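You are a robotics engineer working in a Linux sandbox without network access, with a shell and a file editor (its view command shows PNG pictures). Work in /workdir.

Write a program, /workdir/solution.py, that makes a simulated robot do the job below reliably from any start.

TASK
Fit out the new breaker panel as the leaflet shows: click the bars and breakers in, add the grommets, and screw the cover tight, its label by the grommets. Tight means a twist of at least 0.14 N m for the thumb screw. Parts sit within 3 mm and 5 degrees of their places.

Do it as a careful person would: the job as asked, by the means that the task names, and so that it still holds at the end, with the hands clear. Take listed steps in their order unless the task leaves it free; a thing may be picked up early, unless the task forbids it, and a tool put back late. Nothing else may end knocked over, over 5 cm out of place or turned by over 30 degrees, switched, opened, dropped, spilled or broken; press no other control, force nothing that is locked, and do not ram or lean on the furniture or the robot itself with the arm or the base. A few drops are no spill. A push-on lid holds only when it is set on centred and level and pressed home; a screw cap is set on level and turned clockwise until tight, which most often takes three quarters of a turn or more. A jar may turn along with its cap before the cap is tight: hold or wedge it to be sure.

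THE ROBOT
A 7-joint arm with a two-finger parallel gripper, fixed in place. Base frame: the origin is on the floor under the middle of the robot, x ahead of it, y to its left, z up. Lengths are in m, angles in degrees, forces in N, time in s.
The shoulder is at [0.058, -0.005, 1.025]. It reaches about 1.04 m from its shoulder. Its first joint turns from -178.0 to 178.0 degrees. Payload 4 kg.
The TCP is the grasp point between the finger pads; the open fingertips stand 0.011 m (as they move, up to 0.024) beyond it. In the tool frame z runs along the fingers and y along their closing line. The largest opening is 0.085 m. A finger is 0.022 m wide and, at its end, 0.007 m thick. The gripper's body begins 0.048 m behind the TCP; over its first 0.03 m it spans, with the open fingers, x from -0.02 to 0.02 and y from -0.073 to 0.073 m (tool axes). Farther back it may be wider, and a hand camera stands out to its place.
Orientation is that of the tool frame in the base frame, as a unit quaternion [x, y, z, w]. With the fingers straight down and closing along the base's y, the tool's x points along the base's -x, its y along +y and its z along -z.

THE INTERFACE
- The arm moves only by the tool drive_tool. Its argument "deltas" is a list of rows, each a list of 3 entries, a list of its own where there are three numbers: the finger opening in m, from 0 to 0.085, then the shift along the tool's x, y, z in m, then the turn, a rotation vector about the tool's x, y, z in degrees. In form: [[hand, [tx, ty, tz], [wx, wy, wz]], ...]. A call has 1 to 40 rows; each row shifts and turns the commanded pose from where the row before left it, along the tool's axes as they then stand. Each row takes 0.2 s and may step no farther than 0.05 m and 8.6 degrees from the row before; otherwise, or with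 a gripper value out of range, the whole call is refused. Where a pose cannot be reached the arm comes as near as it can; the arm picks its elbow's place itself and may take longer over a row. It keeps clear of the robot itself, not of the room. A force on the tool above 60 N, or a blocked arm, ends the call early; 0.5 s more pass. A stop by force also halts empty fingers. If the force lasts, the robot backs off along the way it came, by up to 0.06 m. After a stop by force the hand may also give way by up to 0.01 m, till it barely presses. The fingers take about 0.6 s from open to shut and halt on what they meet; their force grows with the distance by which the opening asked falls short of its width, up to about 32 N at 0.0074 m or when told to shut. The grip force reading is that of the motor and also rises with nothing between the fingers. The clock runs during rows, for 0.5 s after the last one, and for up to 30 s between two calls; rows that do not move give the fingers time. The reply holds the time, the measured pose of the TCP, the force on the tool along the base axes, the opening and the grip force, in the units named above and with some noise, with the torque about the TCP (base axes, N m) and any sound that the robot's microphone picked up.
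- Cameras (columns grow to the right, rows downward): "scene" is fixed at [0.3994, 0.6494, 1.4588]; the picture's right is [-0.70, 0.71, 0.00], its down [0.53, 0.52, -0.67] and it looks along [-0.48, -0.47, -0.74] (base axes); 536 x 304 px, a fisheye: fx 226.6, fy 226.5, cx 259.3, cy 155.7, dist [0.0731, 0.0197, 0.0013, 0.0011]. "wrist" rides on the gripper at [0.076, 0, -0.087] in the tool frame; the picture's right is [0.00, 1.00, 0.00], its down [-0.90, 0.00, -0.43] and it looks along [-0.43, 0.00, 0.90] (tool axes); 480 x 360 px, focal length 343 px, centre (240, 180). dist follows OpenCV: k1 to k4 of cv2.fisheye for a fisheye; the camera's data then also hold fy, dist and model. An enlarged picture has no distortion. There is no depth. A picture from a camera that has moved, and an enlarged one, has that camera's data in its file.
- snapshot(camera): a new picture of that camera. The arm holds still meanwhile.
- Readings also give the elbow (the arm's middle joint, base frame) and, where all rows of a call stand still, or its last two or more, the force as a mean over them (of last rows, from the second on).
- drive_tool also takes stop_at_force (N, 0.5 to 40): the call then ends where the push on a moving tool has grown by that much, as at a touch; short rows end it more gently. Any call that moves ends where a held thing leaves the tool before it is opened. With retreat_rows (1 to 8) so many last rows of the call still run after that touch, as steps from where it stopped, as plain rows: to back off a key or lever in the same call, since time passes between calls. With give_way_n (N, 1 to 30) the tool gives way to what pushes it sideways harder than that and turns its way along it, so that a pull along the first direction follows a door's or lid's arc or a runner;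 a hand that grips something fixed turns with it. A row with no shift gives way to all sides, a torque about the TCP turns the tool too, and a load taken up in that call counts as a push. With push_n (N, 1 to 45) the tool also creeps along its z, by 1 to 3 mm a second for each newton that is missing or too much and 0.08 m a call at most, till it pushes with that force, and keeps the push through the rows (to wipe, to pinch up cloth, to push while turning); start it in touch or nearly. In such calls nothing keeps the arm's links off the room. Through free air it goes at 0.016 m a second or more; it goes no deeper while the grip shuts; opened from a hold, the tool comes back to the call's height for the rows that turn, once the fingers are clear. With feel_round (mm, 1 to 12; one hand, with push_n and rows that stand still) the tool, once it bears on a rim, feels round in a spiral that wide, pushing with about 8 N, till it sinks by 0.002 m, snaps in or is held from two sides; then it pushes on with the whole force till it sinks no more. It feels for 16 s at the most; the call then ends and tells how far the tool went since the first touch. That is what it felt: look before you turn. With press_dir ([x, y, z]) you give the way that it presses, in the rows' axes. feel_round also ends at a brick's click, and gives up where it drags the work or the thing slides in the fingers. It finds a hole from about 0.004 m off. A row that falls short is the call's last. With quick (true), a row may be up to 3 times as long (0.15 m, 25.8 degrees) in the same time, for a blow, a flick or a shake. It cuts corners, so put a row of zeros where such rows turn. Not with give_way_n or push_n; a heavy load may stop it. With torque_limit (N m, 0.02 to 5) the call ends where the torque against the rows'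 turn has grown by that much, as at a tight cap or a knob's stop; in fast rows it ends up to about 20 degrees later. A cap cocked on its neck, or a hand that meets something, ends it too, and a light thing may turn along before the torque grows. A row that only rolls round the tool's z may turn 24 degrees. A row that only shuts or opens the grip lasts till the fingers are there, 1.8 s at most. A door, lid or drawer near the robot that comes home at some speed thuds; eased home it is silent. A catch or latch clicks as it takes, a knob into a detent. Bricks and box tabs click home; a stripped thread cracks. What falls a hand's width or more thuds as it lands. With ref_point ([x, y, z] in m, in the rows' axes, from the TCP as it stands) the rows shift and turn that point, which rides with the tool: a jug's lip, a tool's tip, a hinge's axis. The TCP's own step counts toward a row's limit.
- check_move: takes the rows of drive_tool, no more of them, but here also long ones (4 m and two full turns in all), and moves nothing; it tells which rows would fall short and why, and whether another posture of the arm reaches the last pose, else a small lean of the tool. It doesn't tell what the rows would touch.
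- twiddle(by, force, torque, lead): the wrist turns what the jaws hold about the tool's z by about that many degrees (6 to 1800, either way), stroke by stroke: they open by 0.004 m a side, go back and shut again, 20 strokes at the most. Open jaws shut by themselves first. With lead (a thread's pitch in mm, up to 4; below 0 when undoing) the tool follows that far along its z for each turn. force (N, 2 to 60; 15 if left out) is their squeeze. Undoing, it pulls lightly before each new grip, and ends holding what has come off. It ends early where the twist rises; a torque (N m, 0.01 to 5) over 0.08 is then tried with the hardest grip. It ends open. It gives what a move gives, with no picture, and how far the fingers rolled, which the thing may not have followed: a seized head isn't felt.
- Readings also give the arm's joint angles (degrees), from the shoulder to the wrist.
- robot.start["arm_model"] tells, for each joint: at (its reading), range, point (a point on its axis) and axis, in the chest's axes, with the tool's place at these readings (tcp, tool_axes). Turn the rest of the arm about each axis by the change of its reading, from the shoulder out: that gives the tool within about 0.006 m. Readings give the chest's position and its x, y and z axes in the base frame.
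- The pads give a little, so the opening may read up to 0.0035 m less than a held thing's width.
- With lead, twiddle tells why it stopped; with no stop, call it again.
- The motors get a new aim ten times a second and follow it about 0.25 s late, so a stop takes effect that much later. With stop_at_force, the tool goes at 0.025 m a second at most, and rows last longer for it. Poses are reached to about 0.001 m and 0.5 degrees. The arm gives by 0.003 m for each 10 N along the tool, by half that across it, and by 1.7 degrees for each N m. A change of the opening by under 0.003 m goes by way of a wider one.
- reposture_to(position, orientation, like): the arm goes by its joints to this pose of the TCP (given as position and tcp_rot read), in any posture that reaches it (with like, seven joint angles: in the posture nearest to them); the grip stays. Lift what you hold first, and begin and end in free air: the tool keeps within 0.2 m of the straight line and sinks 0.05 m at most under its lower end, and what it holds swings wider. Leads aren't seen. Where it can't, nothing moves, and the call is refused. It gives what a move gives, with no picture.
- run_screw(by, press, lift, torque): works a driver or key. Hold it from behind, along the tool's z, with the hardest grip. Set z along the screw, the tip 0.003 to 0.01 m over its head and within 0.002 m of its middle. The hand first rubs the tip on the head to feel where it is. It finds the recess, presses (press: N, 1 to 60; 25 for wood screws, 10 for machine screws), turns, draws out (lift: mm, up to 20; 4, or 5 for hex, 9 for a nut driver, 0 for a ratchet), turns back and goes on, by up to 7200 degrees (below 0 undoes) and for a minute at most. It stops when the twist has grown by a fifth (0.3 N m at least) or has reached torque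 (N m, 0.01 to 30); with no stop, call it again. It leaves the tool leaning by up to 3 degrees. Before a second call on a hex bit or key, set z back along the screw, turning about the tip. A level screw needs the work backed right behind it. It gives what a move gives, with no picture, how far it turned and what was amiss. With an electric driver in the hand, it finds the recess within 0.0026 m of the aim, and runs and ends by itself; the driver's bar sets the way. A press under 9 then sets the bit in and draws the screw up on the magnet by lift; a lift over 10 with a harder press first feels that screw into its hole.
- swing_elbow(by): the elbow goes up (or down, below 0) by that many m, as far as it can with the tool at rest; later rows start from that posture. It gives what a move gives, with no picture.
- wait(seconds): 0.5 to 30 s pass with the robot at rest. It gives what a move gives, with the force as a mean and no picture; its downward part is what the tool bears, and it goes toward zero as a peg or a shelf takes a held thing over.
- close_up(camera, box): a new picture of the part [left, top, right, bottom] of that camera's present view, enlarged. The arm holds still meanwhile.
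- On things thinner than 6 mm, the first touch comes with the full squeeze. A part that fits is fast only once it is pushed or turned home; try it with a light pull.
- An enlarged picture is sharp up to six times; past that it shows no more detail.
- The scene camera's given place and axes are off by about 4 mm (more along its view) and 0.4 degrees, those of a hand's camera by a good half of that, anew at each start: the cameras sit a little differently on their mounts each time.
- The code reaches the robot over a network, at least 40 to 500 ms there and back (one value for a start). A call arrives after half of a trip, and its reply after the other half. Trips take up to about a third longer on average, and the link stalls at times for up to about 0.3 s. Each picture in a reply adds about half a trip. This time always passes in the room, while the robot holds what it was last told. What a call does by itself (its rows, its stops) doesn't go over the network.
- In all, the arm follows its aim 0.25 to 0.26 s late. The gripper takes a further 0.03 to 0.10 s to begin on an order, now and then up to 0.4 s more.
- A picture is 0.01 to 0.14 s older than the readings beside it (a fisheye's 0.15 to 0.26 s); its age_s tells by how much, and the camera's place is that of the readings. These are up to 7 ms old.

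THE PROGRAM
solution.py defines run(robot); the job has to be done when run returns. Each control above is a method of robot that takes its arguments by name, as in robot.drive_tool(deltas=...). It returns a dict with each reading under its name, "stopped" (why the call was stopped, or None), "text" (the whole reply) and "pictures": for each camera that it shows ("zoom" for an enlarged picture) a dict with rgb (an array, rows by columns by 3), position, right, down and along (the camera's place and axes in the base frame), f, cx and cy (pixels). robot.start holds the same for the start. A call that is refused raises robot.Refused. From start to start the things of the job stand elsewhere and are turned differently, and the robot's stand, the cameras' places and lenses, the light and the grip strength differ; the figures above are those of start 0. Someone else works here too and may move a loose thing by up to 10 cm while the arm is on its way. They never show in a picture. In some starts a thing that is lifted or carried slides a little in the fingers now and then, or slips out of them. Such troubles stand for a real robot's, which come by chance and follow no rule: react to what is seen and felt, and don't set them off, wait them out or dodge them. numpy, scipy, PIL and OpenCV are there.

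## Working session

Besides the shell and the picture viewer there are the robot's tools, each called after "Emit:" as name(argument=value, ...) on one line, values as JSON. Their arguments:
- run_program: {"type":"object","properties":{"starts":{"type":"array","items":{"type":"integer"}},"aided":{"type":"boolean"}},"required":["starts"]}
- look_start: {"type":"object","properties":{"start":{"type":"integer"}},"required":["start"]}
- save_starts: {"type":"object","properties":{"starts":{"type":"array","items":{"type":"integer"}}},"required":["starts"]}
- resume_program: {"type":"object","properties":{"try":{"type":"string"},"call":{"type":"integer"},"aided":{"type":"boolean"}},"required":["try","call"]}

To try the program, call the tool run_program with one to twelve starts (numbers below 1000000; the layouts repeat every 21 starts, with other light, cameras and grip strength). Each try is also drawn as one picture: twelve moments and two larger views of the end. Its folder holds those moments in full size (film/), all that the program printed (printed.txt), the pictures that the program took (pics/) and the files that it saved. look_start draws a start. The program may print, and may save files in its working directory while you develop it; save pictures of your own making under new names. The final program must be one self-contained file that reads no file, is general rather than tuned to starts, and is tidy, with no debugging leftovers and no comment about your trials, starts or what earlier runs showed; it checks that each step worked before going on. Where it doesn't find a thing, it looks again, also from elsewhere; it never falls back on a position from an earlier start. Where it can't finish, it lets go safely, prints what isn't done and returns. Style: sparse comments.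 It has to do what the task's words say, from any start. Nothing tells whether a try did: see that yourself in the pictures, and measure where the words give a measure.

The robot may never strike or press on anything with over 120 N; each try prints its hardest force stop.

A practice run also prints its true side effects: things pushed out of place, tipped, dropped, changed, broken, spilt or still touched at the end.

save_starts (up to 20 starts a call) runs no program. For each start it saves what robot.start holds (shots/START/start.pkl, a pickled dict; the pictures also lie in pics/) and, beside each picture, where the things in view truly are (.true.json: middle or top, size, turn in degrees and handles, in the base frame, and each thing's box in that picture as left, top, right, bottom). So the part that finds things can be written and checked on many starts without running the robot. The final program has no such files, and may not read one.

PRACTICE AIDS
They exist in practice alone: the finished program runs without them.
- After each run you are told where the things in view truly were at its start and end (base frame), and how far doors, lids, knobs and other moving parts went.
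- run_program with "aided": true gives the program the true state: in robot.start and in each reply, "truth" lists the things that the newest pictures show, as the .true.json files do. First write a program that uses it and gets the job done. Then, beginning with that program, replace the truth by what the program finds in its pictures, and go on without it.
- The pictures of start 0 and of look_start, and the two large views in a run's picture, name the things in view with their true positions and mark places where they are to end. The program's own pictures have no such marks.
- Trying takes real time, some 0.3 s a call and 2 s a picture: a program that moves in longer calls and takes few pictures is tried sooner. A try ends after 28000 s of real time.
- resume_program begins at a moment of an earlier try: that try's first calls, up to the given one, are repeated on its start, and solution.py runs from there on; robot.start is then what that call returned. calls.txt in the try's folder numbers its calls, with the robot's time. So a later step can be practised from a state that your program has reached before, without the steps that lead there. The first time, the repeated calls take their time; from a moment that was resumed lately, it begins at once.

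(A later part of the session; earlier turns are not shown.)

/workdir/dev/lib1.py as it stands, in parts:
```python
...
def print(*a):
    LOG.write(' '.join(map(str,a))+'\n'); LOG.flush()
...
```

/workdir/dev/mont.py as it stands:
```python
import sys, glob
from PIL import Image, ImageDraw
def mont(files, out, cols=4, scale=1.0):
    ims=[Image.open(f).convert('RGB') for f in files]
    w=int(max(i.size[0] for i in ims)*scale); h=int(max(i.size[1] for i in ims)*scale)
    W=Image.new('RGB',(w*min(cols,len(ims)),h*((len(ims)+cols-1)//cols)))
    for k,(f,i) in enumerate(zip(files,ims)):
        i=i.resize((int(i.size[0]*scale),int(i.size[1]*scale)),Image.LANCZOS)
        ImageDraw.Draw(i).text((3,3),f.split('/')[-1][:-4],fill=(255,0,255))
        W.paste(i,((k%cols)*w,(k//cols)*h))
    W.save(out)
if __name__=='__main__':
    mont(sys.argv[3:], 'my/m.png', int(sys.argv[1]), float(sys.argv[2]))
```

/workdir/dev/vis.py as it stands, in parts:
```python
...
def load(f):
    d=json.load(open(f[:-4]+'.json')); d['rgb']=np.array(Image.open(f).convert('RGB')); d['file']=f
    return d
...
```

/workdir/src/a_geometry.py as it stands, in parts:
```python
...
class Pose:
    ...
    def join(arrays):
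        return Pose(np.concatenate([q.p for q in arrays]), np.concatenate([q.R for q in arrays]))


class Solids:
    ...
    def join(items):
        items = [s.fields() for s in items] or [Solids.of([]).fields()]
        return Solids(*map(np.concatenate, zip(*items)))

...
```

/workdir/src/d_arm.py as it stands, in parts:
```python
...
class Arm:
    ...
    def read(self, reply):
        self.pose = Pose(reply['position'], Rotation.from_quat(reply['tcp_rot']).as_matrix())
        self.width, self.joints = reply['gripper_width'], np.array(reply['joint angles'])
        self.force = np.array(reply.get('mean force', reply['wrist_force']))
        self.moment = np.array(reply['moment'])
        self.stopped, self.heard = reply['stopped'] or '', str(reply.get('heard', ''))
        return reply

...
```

View /workdir/my/m.png

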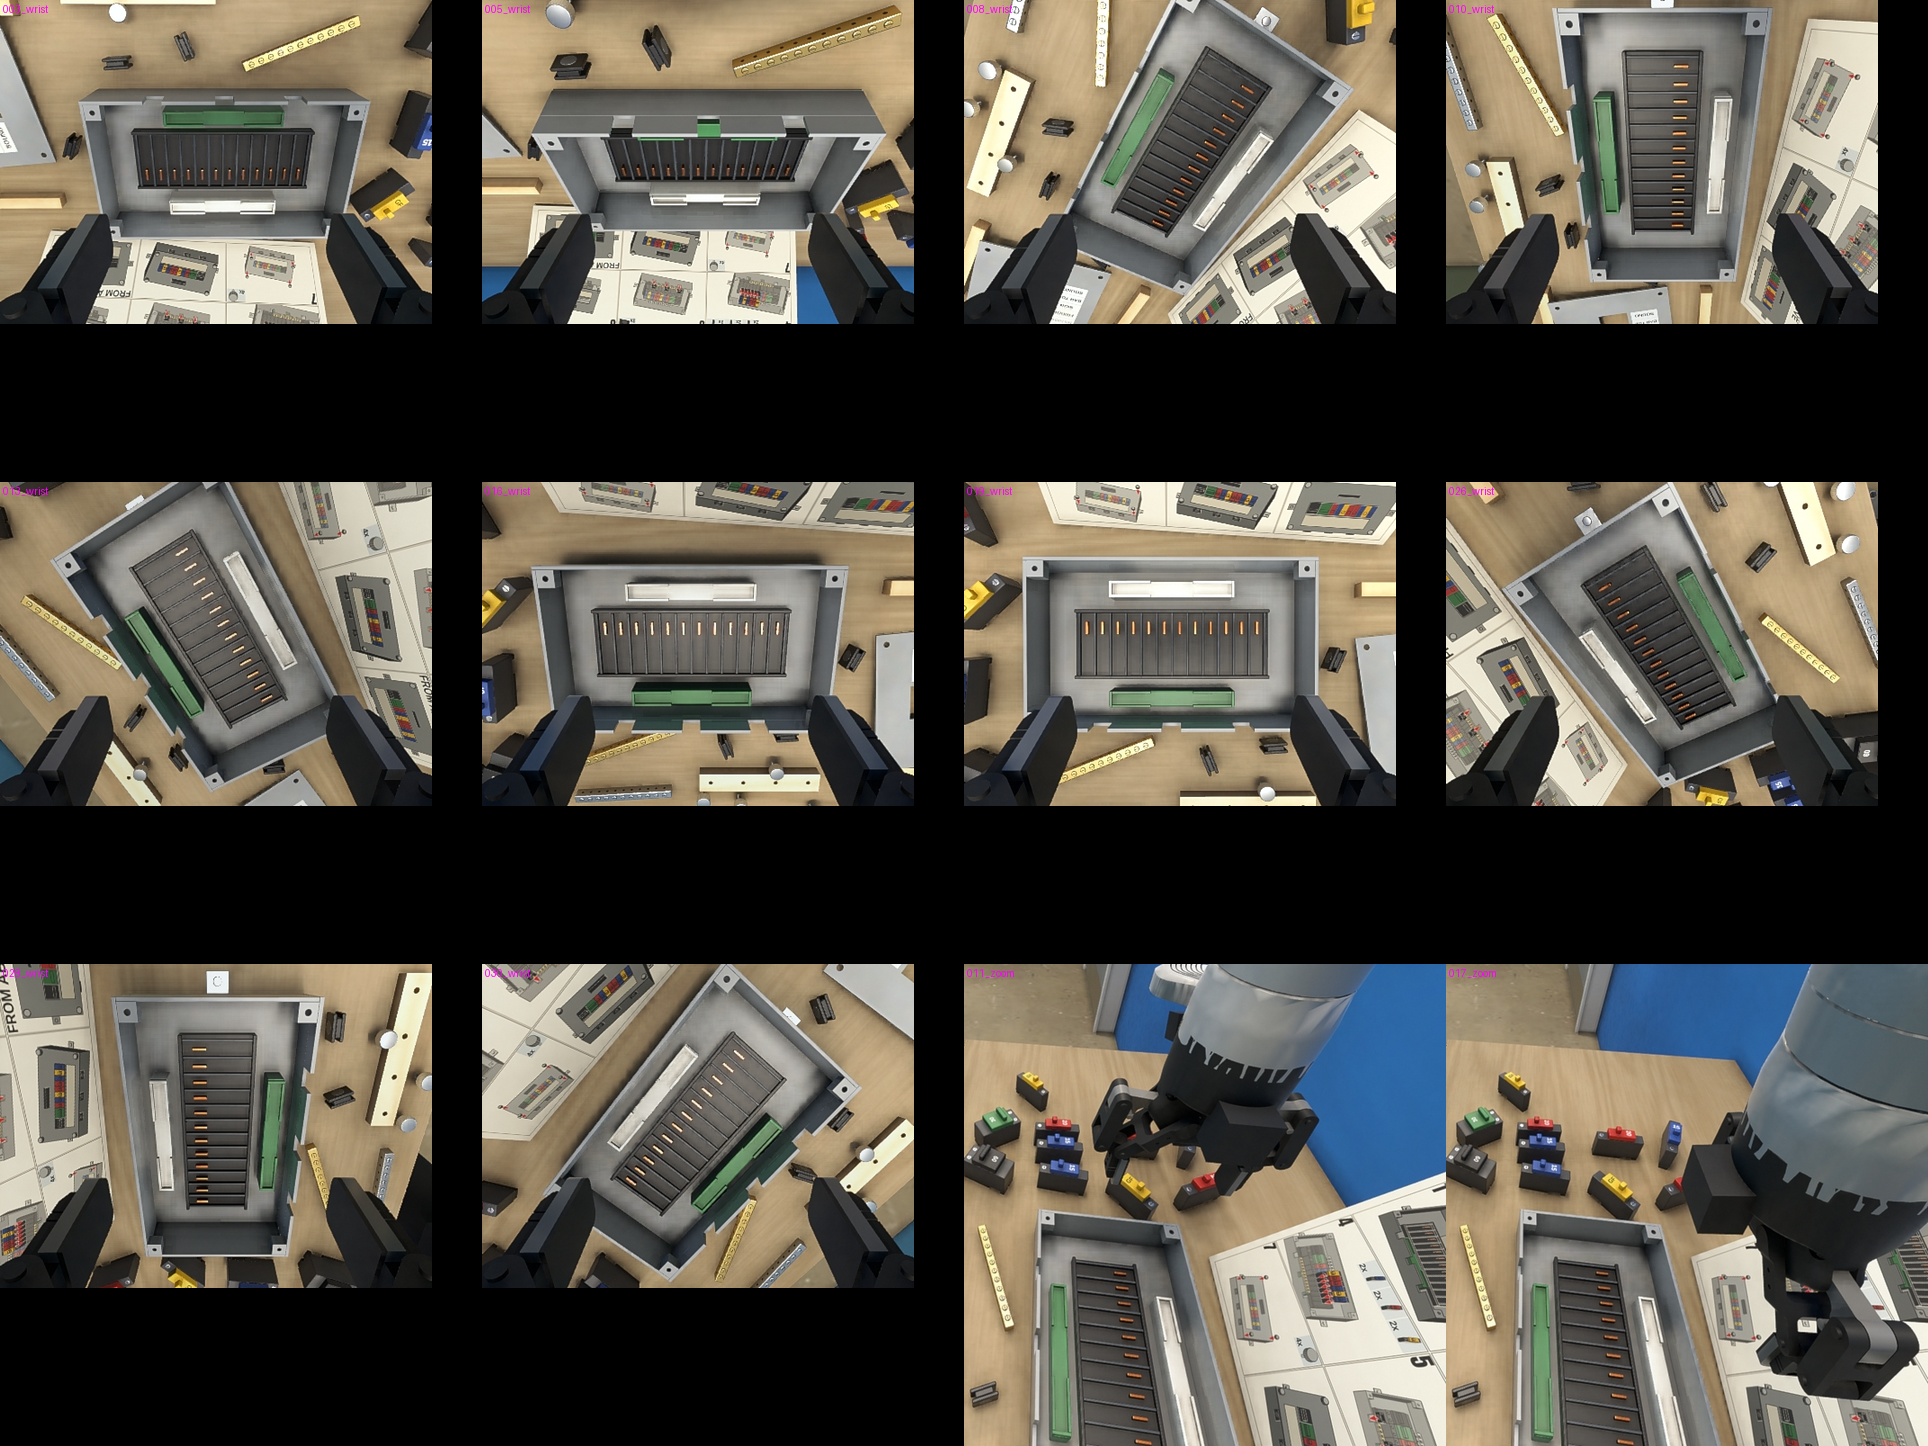

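```bash
cd /workdir; python3 dev/mont.py 5 0.62 $(for i in $(seq 0 19); do echo shots/$i/pics/000_wrist.png; done); python3 - <<'E'
import pickle,numpy as np
for i in range(20):
    s=pickle.load(open(f'shots/{i}/start.pkl','rb'))
    print(i,s['position'],s['tcp_rot'],s['joint angles'],np.round(s['arm_model']['point'][1],3),round(s['pictures']['wrist']['f'],1),s['pictures']['wrist']['cx'])
E
```

```text
0 [0.4579, -0.2926, 1.0228] [-0.001, 1.0, -0.001, 0.0] [-23.5, 26.9, 21.0, 77.0, -9.5, 77.8, -135.4] [ 0.058 -0.005  0.   ] 343.1 240.0
1 [0.46, -0.0117, 1.0165] [0.0, 1.0, 0.0, 0.001] [124.6, -43.2, 86.2, 97.1, 43.2, 87.3, 137.7] [0.064 0.003 0.   ] 343.1 240.0
2 [0.4978, -0.2176, 1.0231] [0.0, 1.0, 0.0, 0.0] [-4.6, 27.9, 36.0, 78.4, -16.3, 78.8, -139.6] [ 0.06  -0.005  0.   ] 343.1 240.0
3 [0.4589, -0.0327, 1.0928] [0.001, 1.0, 0.0, 0.001] [123.1, -42.8, 78.2, 85.8, 42.7, 101.0, 141.0] [0.064 0.003 0.   ] 343.1 240.0
4 [0.4235, 0.1855, 1.0587] [0.0, 1.0, 0.001, 0.001] [2.1, 16.7, -33.3, 87.4, 9.2, 78.6, 143.9] [ 0.06  -0.005  0.   ] 343.1 240.0
5 [0.2364, 0.3571, 1.0931] [0.0, 1.0, 0.0, 0.0] [61.8, 11.8, -2.2, 84.4, 0.4, 83.8, 116.0] [ 0.065 -0.002  0.   ] 343.1 240.0
6 [0.3829, 0.1771, 1.0958] [0.0, 1.0, 0.0, 0.0] [-4.7, 10.9, -40.6, 88.0, 7.1, 83.7, 143.8] [ 0.06  -0.005  0.   ] 343.1 240.0
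7 [0.4621, 0.0273, 1.1117] [0.0, 1.0, 0.0, 0.001] [-42.8, 28.9, -78.2, 79.0, 28.3, 94.0, 148.4] [ 0.056 -0.004  0.   ] 343.1 240.0
8 [0.4225, 0.1819, 1.0687] [0.0, 1.0, 0.0, 0.0] [1.5, 16.1, -33.5, 86.2, 8.9, 80.3, 144.6] [ 0.06  -0.005  0.   ] 343.1 240.0
9 [0.3772, 0.2633, 1.0054] [0.0, 1.0, 0.0, 0.0] [29.0, 17.2, -14.0, 94.4, 4.4, 69.0, 136.1] [ 0.063 -0.005  0.   ] 343.1 240.0
10 [0.2262, -0.3699, 1.0211] [0.0, 1.0, 0.0, 0.0] [-66.3, 14.8, -0.4, 93.9, 0.1, 71.3, -114.1] [ 0.055 -0.002  0.   ] 343.1 240.0
11 [0.4599, 0.0042, 1.0827] [0.0, 1.0, 0.0, 0.0] [-48.2, 38.5, -91.8, 84.3, 38.8, 95.5, 140.3] [ 0.056 -0.004  0.   ] 343.1 240.0
12 [0.3631, 0.2325, 1.0714] [0.0, 1.0, 0.0, 0.0] [19.6, 11.2, -21.9, 90.1, 4.2, 79.4, 138.2] [ 0.062 -0.005  0.   ] 343.1 240.0
13 [0.4049, 0.2406, 1.1131] [0.0, 1.0, 0.0, 0.0] [25.3, 15.3, -13.0, 76.7, 3.4, 88.4, 142.1] [ 0.062 -0.005  0.   ] 343.1 240.0
14 [0.4691, -0.2783, 1.021] [-0.001, 1.0, 0.0, 0.0] [-17.4, 27.7, 27.9, 77.2, -12.8, 78.2, -134.9] [ 0.058 -0.005  0.   ] 343.1 240.0
15 [0.536, 0.0903, 1.0098] [0.0, 1.0, 0.0, 0.0] [-20.3, 35.8, -55.4, 78.8, 29.2, 80.3, 145.3] [ 0.058 -0.005  0.   ] 343.1 240.0
16 [0.4594, 0.0174, 1.0325] [0.0, 1.0, 0.0, 0.0] [-41.5, 25.5, -64.5, 91.9, 23.4, 77.6, 154.0] [ 0.056 -0.004  0.   ] 343.1 240.0
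17 [0.4746, 0.0838, 1.0298] [0.0, 1.0, 0.0, 0.0] [-29.7, 29.4, -64.6, 88.2, 26.9, 79.5, 143.0] [ 0.057 -0.005  0.   ] 343.1 240.0
18 [0.4564, -0.2121, 1.075] [0.0, 1.0, 0.0, 0.0] [-0.3, 21.6, 42.3, 79.0, -14.4, 84.8, -138.1] [ 0.06  -0.005  0.   ] 343.1 240.0
19 [0.432, -0.1576, 1.0528] [0.0, 1.0, 0.001, 0.0] [15.3, 16.9, 51.7, 91.0, -13.6, 78.6, -142.1] [ 0.061 -0.005  0.   ] 343.1 240.0
```

View /workdir/my/m.png

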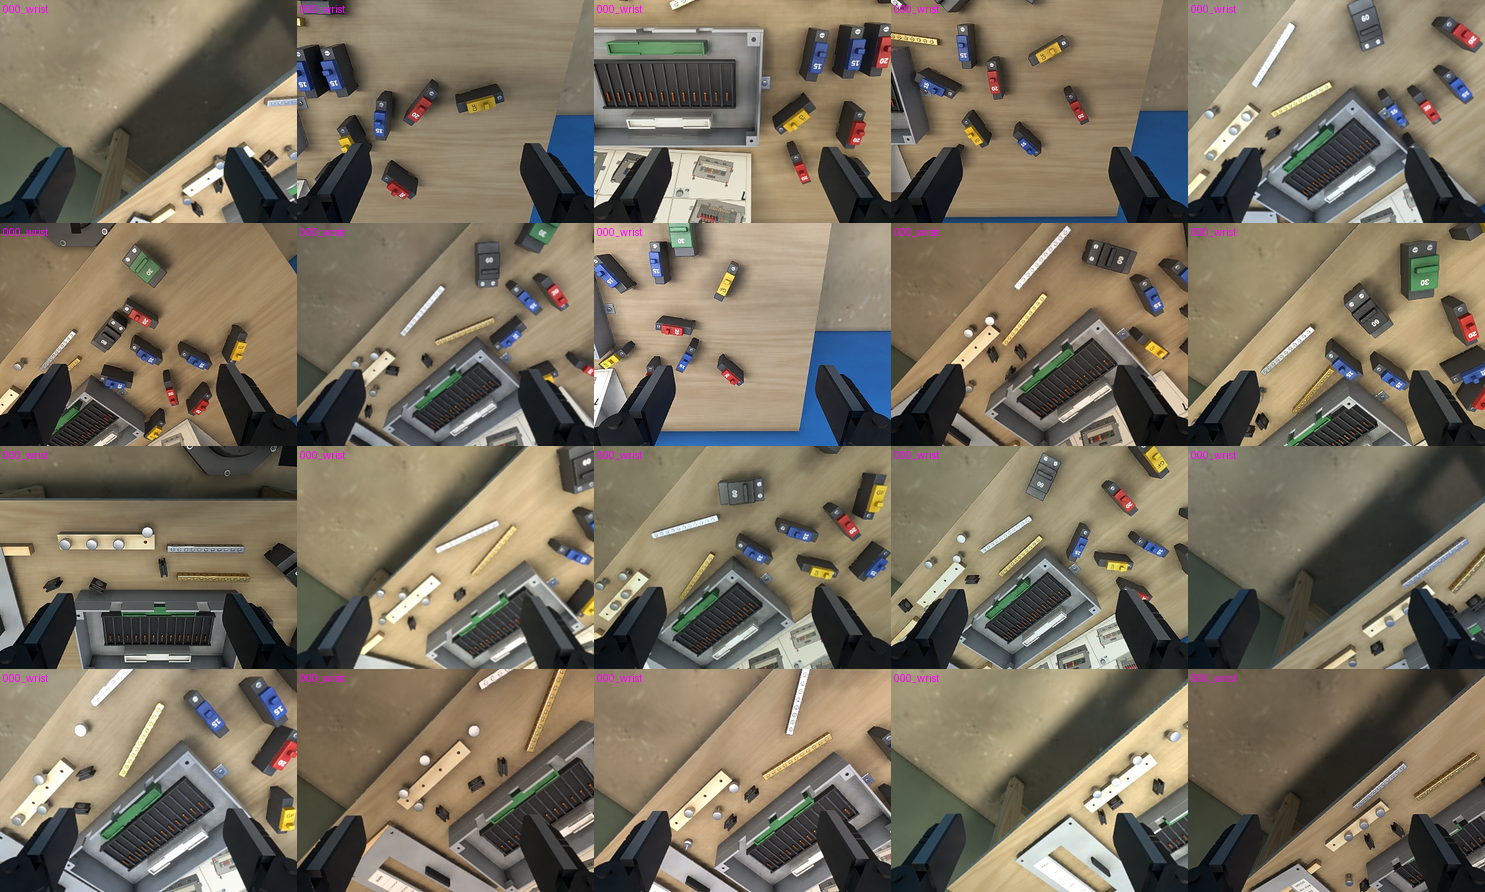

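```bash
cd /workdir; for s in 2 23 65 44; do echo == $s; cut -c1-200 runs/008_start$s/log.txt | head -30; done; cat runs/005_start2/pics/004_zoom.json; echo; cat runs/005_start2/pics/005_wrist.json
```

```text
== 2
post [ 0.5  -0.05  1.  ] err [-0.2  0.   0.4] None [35.0, 30.7, 65.9, 91.2, -28.4, 77.0, -145.7]
0 nose main breaker 10.8 0.0001 21.2 [(2.4, [6.0, -14.0, -93.0], 0, 237.0), 'stopped in row 4: the held thing left the tool; th', [0.0, 0.103, 0.093]]
1 nose double breaker 23.3 0.0439 26.3 []
2 nose breaker 47.3 0.0 18.3 [(4.6, [-3.0, -73.0, -90.0], 0, 0.0), 'stopped in row 4: the held thing left the tool; th', [0.0, 0.3, 0.091]]
3 nose breaker 63.1 0.0441 25.5 []
4 nose breaker 84.3 0.0004 21.7 [(1.0, [-31.0, 34.0, -87.0], 35, -14.0), (1.9, [-23.0, 41.0, -118.0], 90, -4.0), 'stopped in row 2: the held thing left the tool; th', [-0.002, 0.001, 0.091]]
5 nose breaker 96.8 0.0439 25.9 []
6 nose breaker 119.3 0.0 21.5 [(6.9, [2.0, 25.0, -91.0], 0, -1.0), 'stopped in row 4: the held thing left the tool; th', [0.0, 0.146, 0.091]]
7 nose breaker 138.4 0.0439 26.5 []
8 nose breaker 161.8 0.0439 24.7 []
9 nose breaker 184.8 0.0441 25.5 []
MOVED2 203.2 {'name': 'double breaker', 'centre': [0.373, -0.013, 0.775], 'size': [0.037, 0.076, 0.07], 'yaw': 125.0, 'tilt': 0, 'foot_top_z': [0.74, 0.81]} {'name': 'double breaker', 'centre': [0.442
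12 deep breaker 212.8 0.0761 25.4 [(6.8, [-0.0, 0.0, -4.0], 0, 0.0), (8.1, [1.0, -0.0, -4.0], 0, 0.0)]
13 deep breaker 237.0 0.076 25.5 []
15 deep breaker 260.8 0.0761 25.6 []
16 deep breaker 285.6 0.076 26.1 []
17 deep breaker 306.2 0.076 25.6 []
18 deep breaker 329.6 0.0758 25.9 []
19 deep breaker 353.1 0.0758 26.0 []
== 23
post [ 0.5  -0.05  1.  ] err [-0.2  0.4 -0.5] None [34.6, 30.3, 65.0, 91.3, -28.2, 76.7, -145.8]
0 nose main breaker 25.1 0.044 38.5 [(4.7, [1.0, 1.0, -4.0], 0, 0.0), (6.5, [0.0, 0.0, -4.0], 0, 0.0), (8.1, [1.0, 1.0, -4.0], 0, 0.0)]
1 nose double breaker 50.2 0.0 30.5 [(7.7, [1.0, 63.0, -91.0], 0, -2.0), 'stopped in row 4: the held thing left the tool; th', [0.001, 0.15, 0.091]]
2 nose breaker 71.5 0.0441 38.4 []
3 nose breaker 97.4 0.0439 38.6 []
4 nose breaker 120.2 0.0439 39.0 [(9.5, [0.0, 0.0, -3.0], 0, 0.0)]
5 nose breaker 147.3 0.0443 38.6 []
6 nose breaker 171.6 0.0441 38.5 []
7 nose breaker 197.1 0.0 30.9 [(7.1, [-15.0, -55.0, -108.0], 89, 40.0), (8.2, [-22.0, -61.0, -117.0], 90, -36.0), 'stopped in row 1: the held thing left the tool; th', [0.0, 0.15, 0.092]]
8 nose breaker 219.0 0.0439 38.9 []
9 nose breaker 243.4 0.044 39.1 []
10 deep main breaker 267.4 0.0758 38.5 []
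MOVED2 287.9 {'name': 'main breaker', 'centre': [0.366, -0.102, 0.775], 'size': [0.037, 0.076, 0.07], 'yaw': -112.0, 'tilt': 0, 'foot_top_z': [0.74, 0.81]} {'name': 'main breaker', 'centre': [0.333, -
12 deep breaker 298.8 0.0762 38.6 []
13 deep breaker 326.2 0.076 38.5 []
14 deep breaker 351.2 0.076 38.9 []
15 deep breaker 376.2 0.0762 38.3 [(4.6, [0.0, 0.0, -4.0], 0, 0.0), (6.2, [1.0, 0.0, -3.0], 0, 0.0), (7.9, [0.0, 0.0, -4.0], 0, 0.0)]
16 deep breaker 401.0 0.076 38.4 []
17 deep breaker 427.2 0.076 38.4 []
18 deep breaker 454.9 0.076 38.2 []
19 deep breaker 482.6 0.0759 38.1 []
== 65
post [ 0.5  -0.05  1.  ] err [0.1 0.4 0.2] None [34.9, 30.4, 65.2, 91.2, -27.9, 76.6, -146.3]
0 nose main breaker 15.6 0.0438 34.7 []
1 nose double breaker 39.1 0.0439 35.1 []
2 nose breaker 63.9 0.0441 34.5 []
3 nose breaker 89.8 0.0441 34.5 []
4 nose breaker 115.3 0.0439 34.4 []
5 nose breaker 139.6 0.044 34.3 []
6 nose breaker 164.1 0.0441 34.5 []
7 nose breaker 189.4 0.0 26.3 [(1.6, [-94.0, -13.0, -93.0], 0, -74.0), 'stopped in row 2: the held thing left the tool; th', [0.0, -0.0, 0.095]]
8 nose breaker 204.6 0.044 35.2 []
9 nose breaker 228.0 0.0441 34.6 []
10 deep main breaker 253.0 0.0002 26.4 [(2.0, [2.0, 0.0, -92.0], 0, 0.0), 'stopped in row 2: the held thing left the tool; th', [-0.002, 0.001, 0.09]]
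11 deep double breaker 266.9 0.0759 35.0 []
13 deep breaker 291.6 0.0763 34.8 [(2.6, [1.0, 1.0, -6.0], 0, 0.0), (4.9, [0.0, 1.0, -7.0], 0, 0.0), (6.4, [1.0, 0.0, -6.0], 1, 0.0), (8.7, [1.0, 0.0, -7.0], 0, 0.0)]
14 deep breaker 317.4 0.0 26.3 [(3.3, [44.0, -264.0, -91.0], 0, -132.0), 'stopped in row 4: the held thing left the tool; th', [0.0, 0.151, 0.09]]
15 deep breaker 333.0 0.076 34.4 []
16 deep breaker 357.4 0.0759 34.6 []
17 deep breaker 382.9 0.0001 24.9 [(3.3, [1.0, -82.0, -88.0], 0, 0.0), 'stopped in row 4: the held thing left the tool; th', [0.001, 0.151, 0.091]]
18 deep breaker 397.9 0.0761 34.8 []
19 deep breaker 422.7 0.0758 34.3 []
== 44
post [ 0.5  -0.05  1.  ] err [-0.6  0.1  0.1] None [35.1, 30.7, 66.0, 91.3, -28.5, 76.9, -145.7]
0 nose main breaker 14.5 0.0441 21.7 []
1 nose double breaker 43.3 0.0442 21.8 []
2 nose breaker 70.8 0.0442 21.2 []
3 nose breaker 98.5 0.0439 21.5 []
4 nose breaker 127.4 0.0441 22.0 []
5 nose breaker 156.5 0.0441 21.8 []
6 nose breaker 185.3 0.0439 21.5 []
7 nose breaker 216.1 0.0439 21.6 []
8 nose breaker 246.2 0.0441 21.6 []
9 nose breaker 274.9 0.0441 21.7 []
10 deep main breaker 303.6 0.0758 22.2 []
11 deep double breaker 332.9 0.0763 22.5 []
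12 deep breaker 362.7 0.076 21.8 []
13 deep breaker 390.6 0.0761 21.9 []
14 deep breaker 418.9 0.076 21.7 []
15 deep breaker 448.8 0.0761 21.7 []
16 deep breaker 478.4 0.0759 22.0 []
17 deep breaker 509.7 0.076 21.3 []
18 deep breaker 541.1 0.0759 21.6 []
19 deep breaker 570.5 0.0758 22.2 []
{"position": [0.3999, -0.499, 1.2989], "right": [0.9927, 0.1204, 0.0], "down": [0.0798, -0.6576, -0.7492], "along": [-0.0902, 0.7437, -0.6624], "f": 876.7, "cx": 176.1, "cy": 318.9, "age_s": 0.156}
{"position": [0.3243, -0.1194, 1.0179], "right": [-0.0001, 1.0, -0.0001], "down": [0.9035, 0.0002, 0.4286], "along": [0.4286, -0.0001, -0.9035], "f": 343.1, "cx": 240.0, "cy": 180.0, "age_s": 0.026}
```

```bash
cd /workdir; cat > dev/fw.py <<'E'
import glob, json, pickle, time, sys
SRC=''.join(open(f).read() for f in sorted(glob.glob('/workdir/src/*.py')))
exec(compile(SRC,'solution','exec'))
from PIL import Image
def loadpic(f):
    d=json.load(open(f[:-4]+'.json')); d['rgb']=np.array(Image.open(f).convert('RGB')); return d
def save(im,f='my/m.png'): Image.fromarray(np.asarray(im).astype(np.uint8)).save('/workdir/'+f)
def tile(ims,cols):
    h=max(i.shape[0] for i in ims); w=max(i.shape[1] for i in ims); W=np.zeros((h*((len(ims)+cols-1)//cols),w*cols,3),np.uint8)
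    for k,i in enumerate(ims): W[k//cols*h:k//cols*h+i.shape[0],k%cols*w:k%cols*w+i.shape[1]]=i
    return W
E
python3 - <<'E'
import sys; sys.path.insert(0,'dev')
from fw import *
for s in (PANEL,MAIN,RED_20,GROUND_BAR,GROMMET,COVER,SCREW): print(s.name,len(s.edges),len(s.skin),len(s.looks))
# exposure of zooms versus full pictures
for a,b in (('009_zoom','010_wrist'),('014_zoom','015_wrist'),('059_wrist','060_zoom'),('064_wrist','065_zoom'),('078_wrist','079_zoom'),('089_wrist','090_zoom')):
    A,B=[loadpic(f'runs/005_start2/pics/{n}.png') for n in (a,b)]
    if 'zoom' in b: A,B=B,A
    k=B['f']/A['f']; x0=B['cx']-A['cx']*k; y0=B['cy']-A['cy']*k
    sub=B['rgb'][int(y0):int(y0+360*k),int(x0):int(x0+480*k)]
    print(a,b,round(1/k,2),A['position'],B['position'],A['rgb'].mean((0,1)).round(),sub.mean((0,1)).round(),B['rgb'].mean((0,1)).round())
for i in range(20):
    p=loadpic(f'shots/{i}/pics/000_wrist.png'); print(i,p['rgb'].mean((0,1)).round(),end=' ')
E
python3 dev/mont.py 4 0.9 runs/005_start2/pics/{060,061,065,070,075,079,084,090,096,101,106,047}_zoom.png
```

```text
panel 1372 3284 44
main breaker 206 534 5
red breaker 208 380 4
ground bar 172 152 1
grommet 124 156 3
cover 360 446 6
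thumb screw 200 97 2
009_zoom 010_wrist 2.56 [0.3999, -0.499, 1.2989] [0.324, -0.1196, 1.0177] [127. 117. 102.] [113. 100.  80.] [114. 103.  84.]
014_zoom 015_wrist 2.56 [0.3999, -0.499, 1.2989] [0.3989, -0.1952, 1.0157] [130. 121. 106.] [128. 113.  90.] [113. 101.  84.]
059_wrist 060_zoom 3.0 [0.222, -0.3494, 0.9434] [0.222, -0.3494, 0.9434] [101.  98.  89.] [87. 84. 76.] [122. 114.  97.]
064_wrist 065_zoom 6.0 [0.2062, -0.4762, 0.8944] [0.2062, -0.4762, 0.8944] [102.  92.  75.] [104.  94.  78.] [129. 120. 102.]
078_wrist 079_zoom 3.0 [0.3296, -0.2358, 0.9633] [0.3296, -0.2359, 0.9633] [191. 173. 138.] [179. 162. 128.] [125. 117.  96.]
089_wrist 090_zoom 3.0 [0.2699, -0.4902, 1.0556] [0.2699, -0.4902, 1.0556] [133. 125. 110.] [171. 162. 144.] [128. 122. 103.]
0 [120. 113.  95.] 1 [113. 106.  93.] 2 [125. 116. 100.] 3 [114. 103.  88.] 4 [132. 127. 114.] 5 [121. 104.  81.] 6 [115. 107.  95.] 7 [136. 131. 126.] 8 [118. 102.  82.] 9 [128. 117.  93.] 10 [99. 93. 78.] 11 [143. 133. 108.] 12 [116. 112.  93.] 13 [126. 122. 103.] 14 [94. 93. 81.] 15 [134. 128. 116.] 16 [117. 102.  83.] 17 [138. 124. 105.] 18 [135. 130. 108.] 19 [96. 86. 70.] 
```

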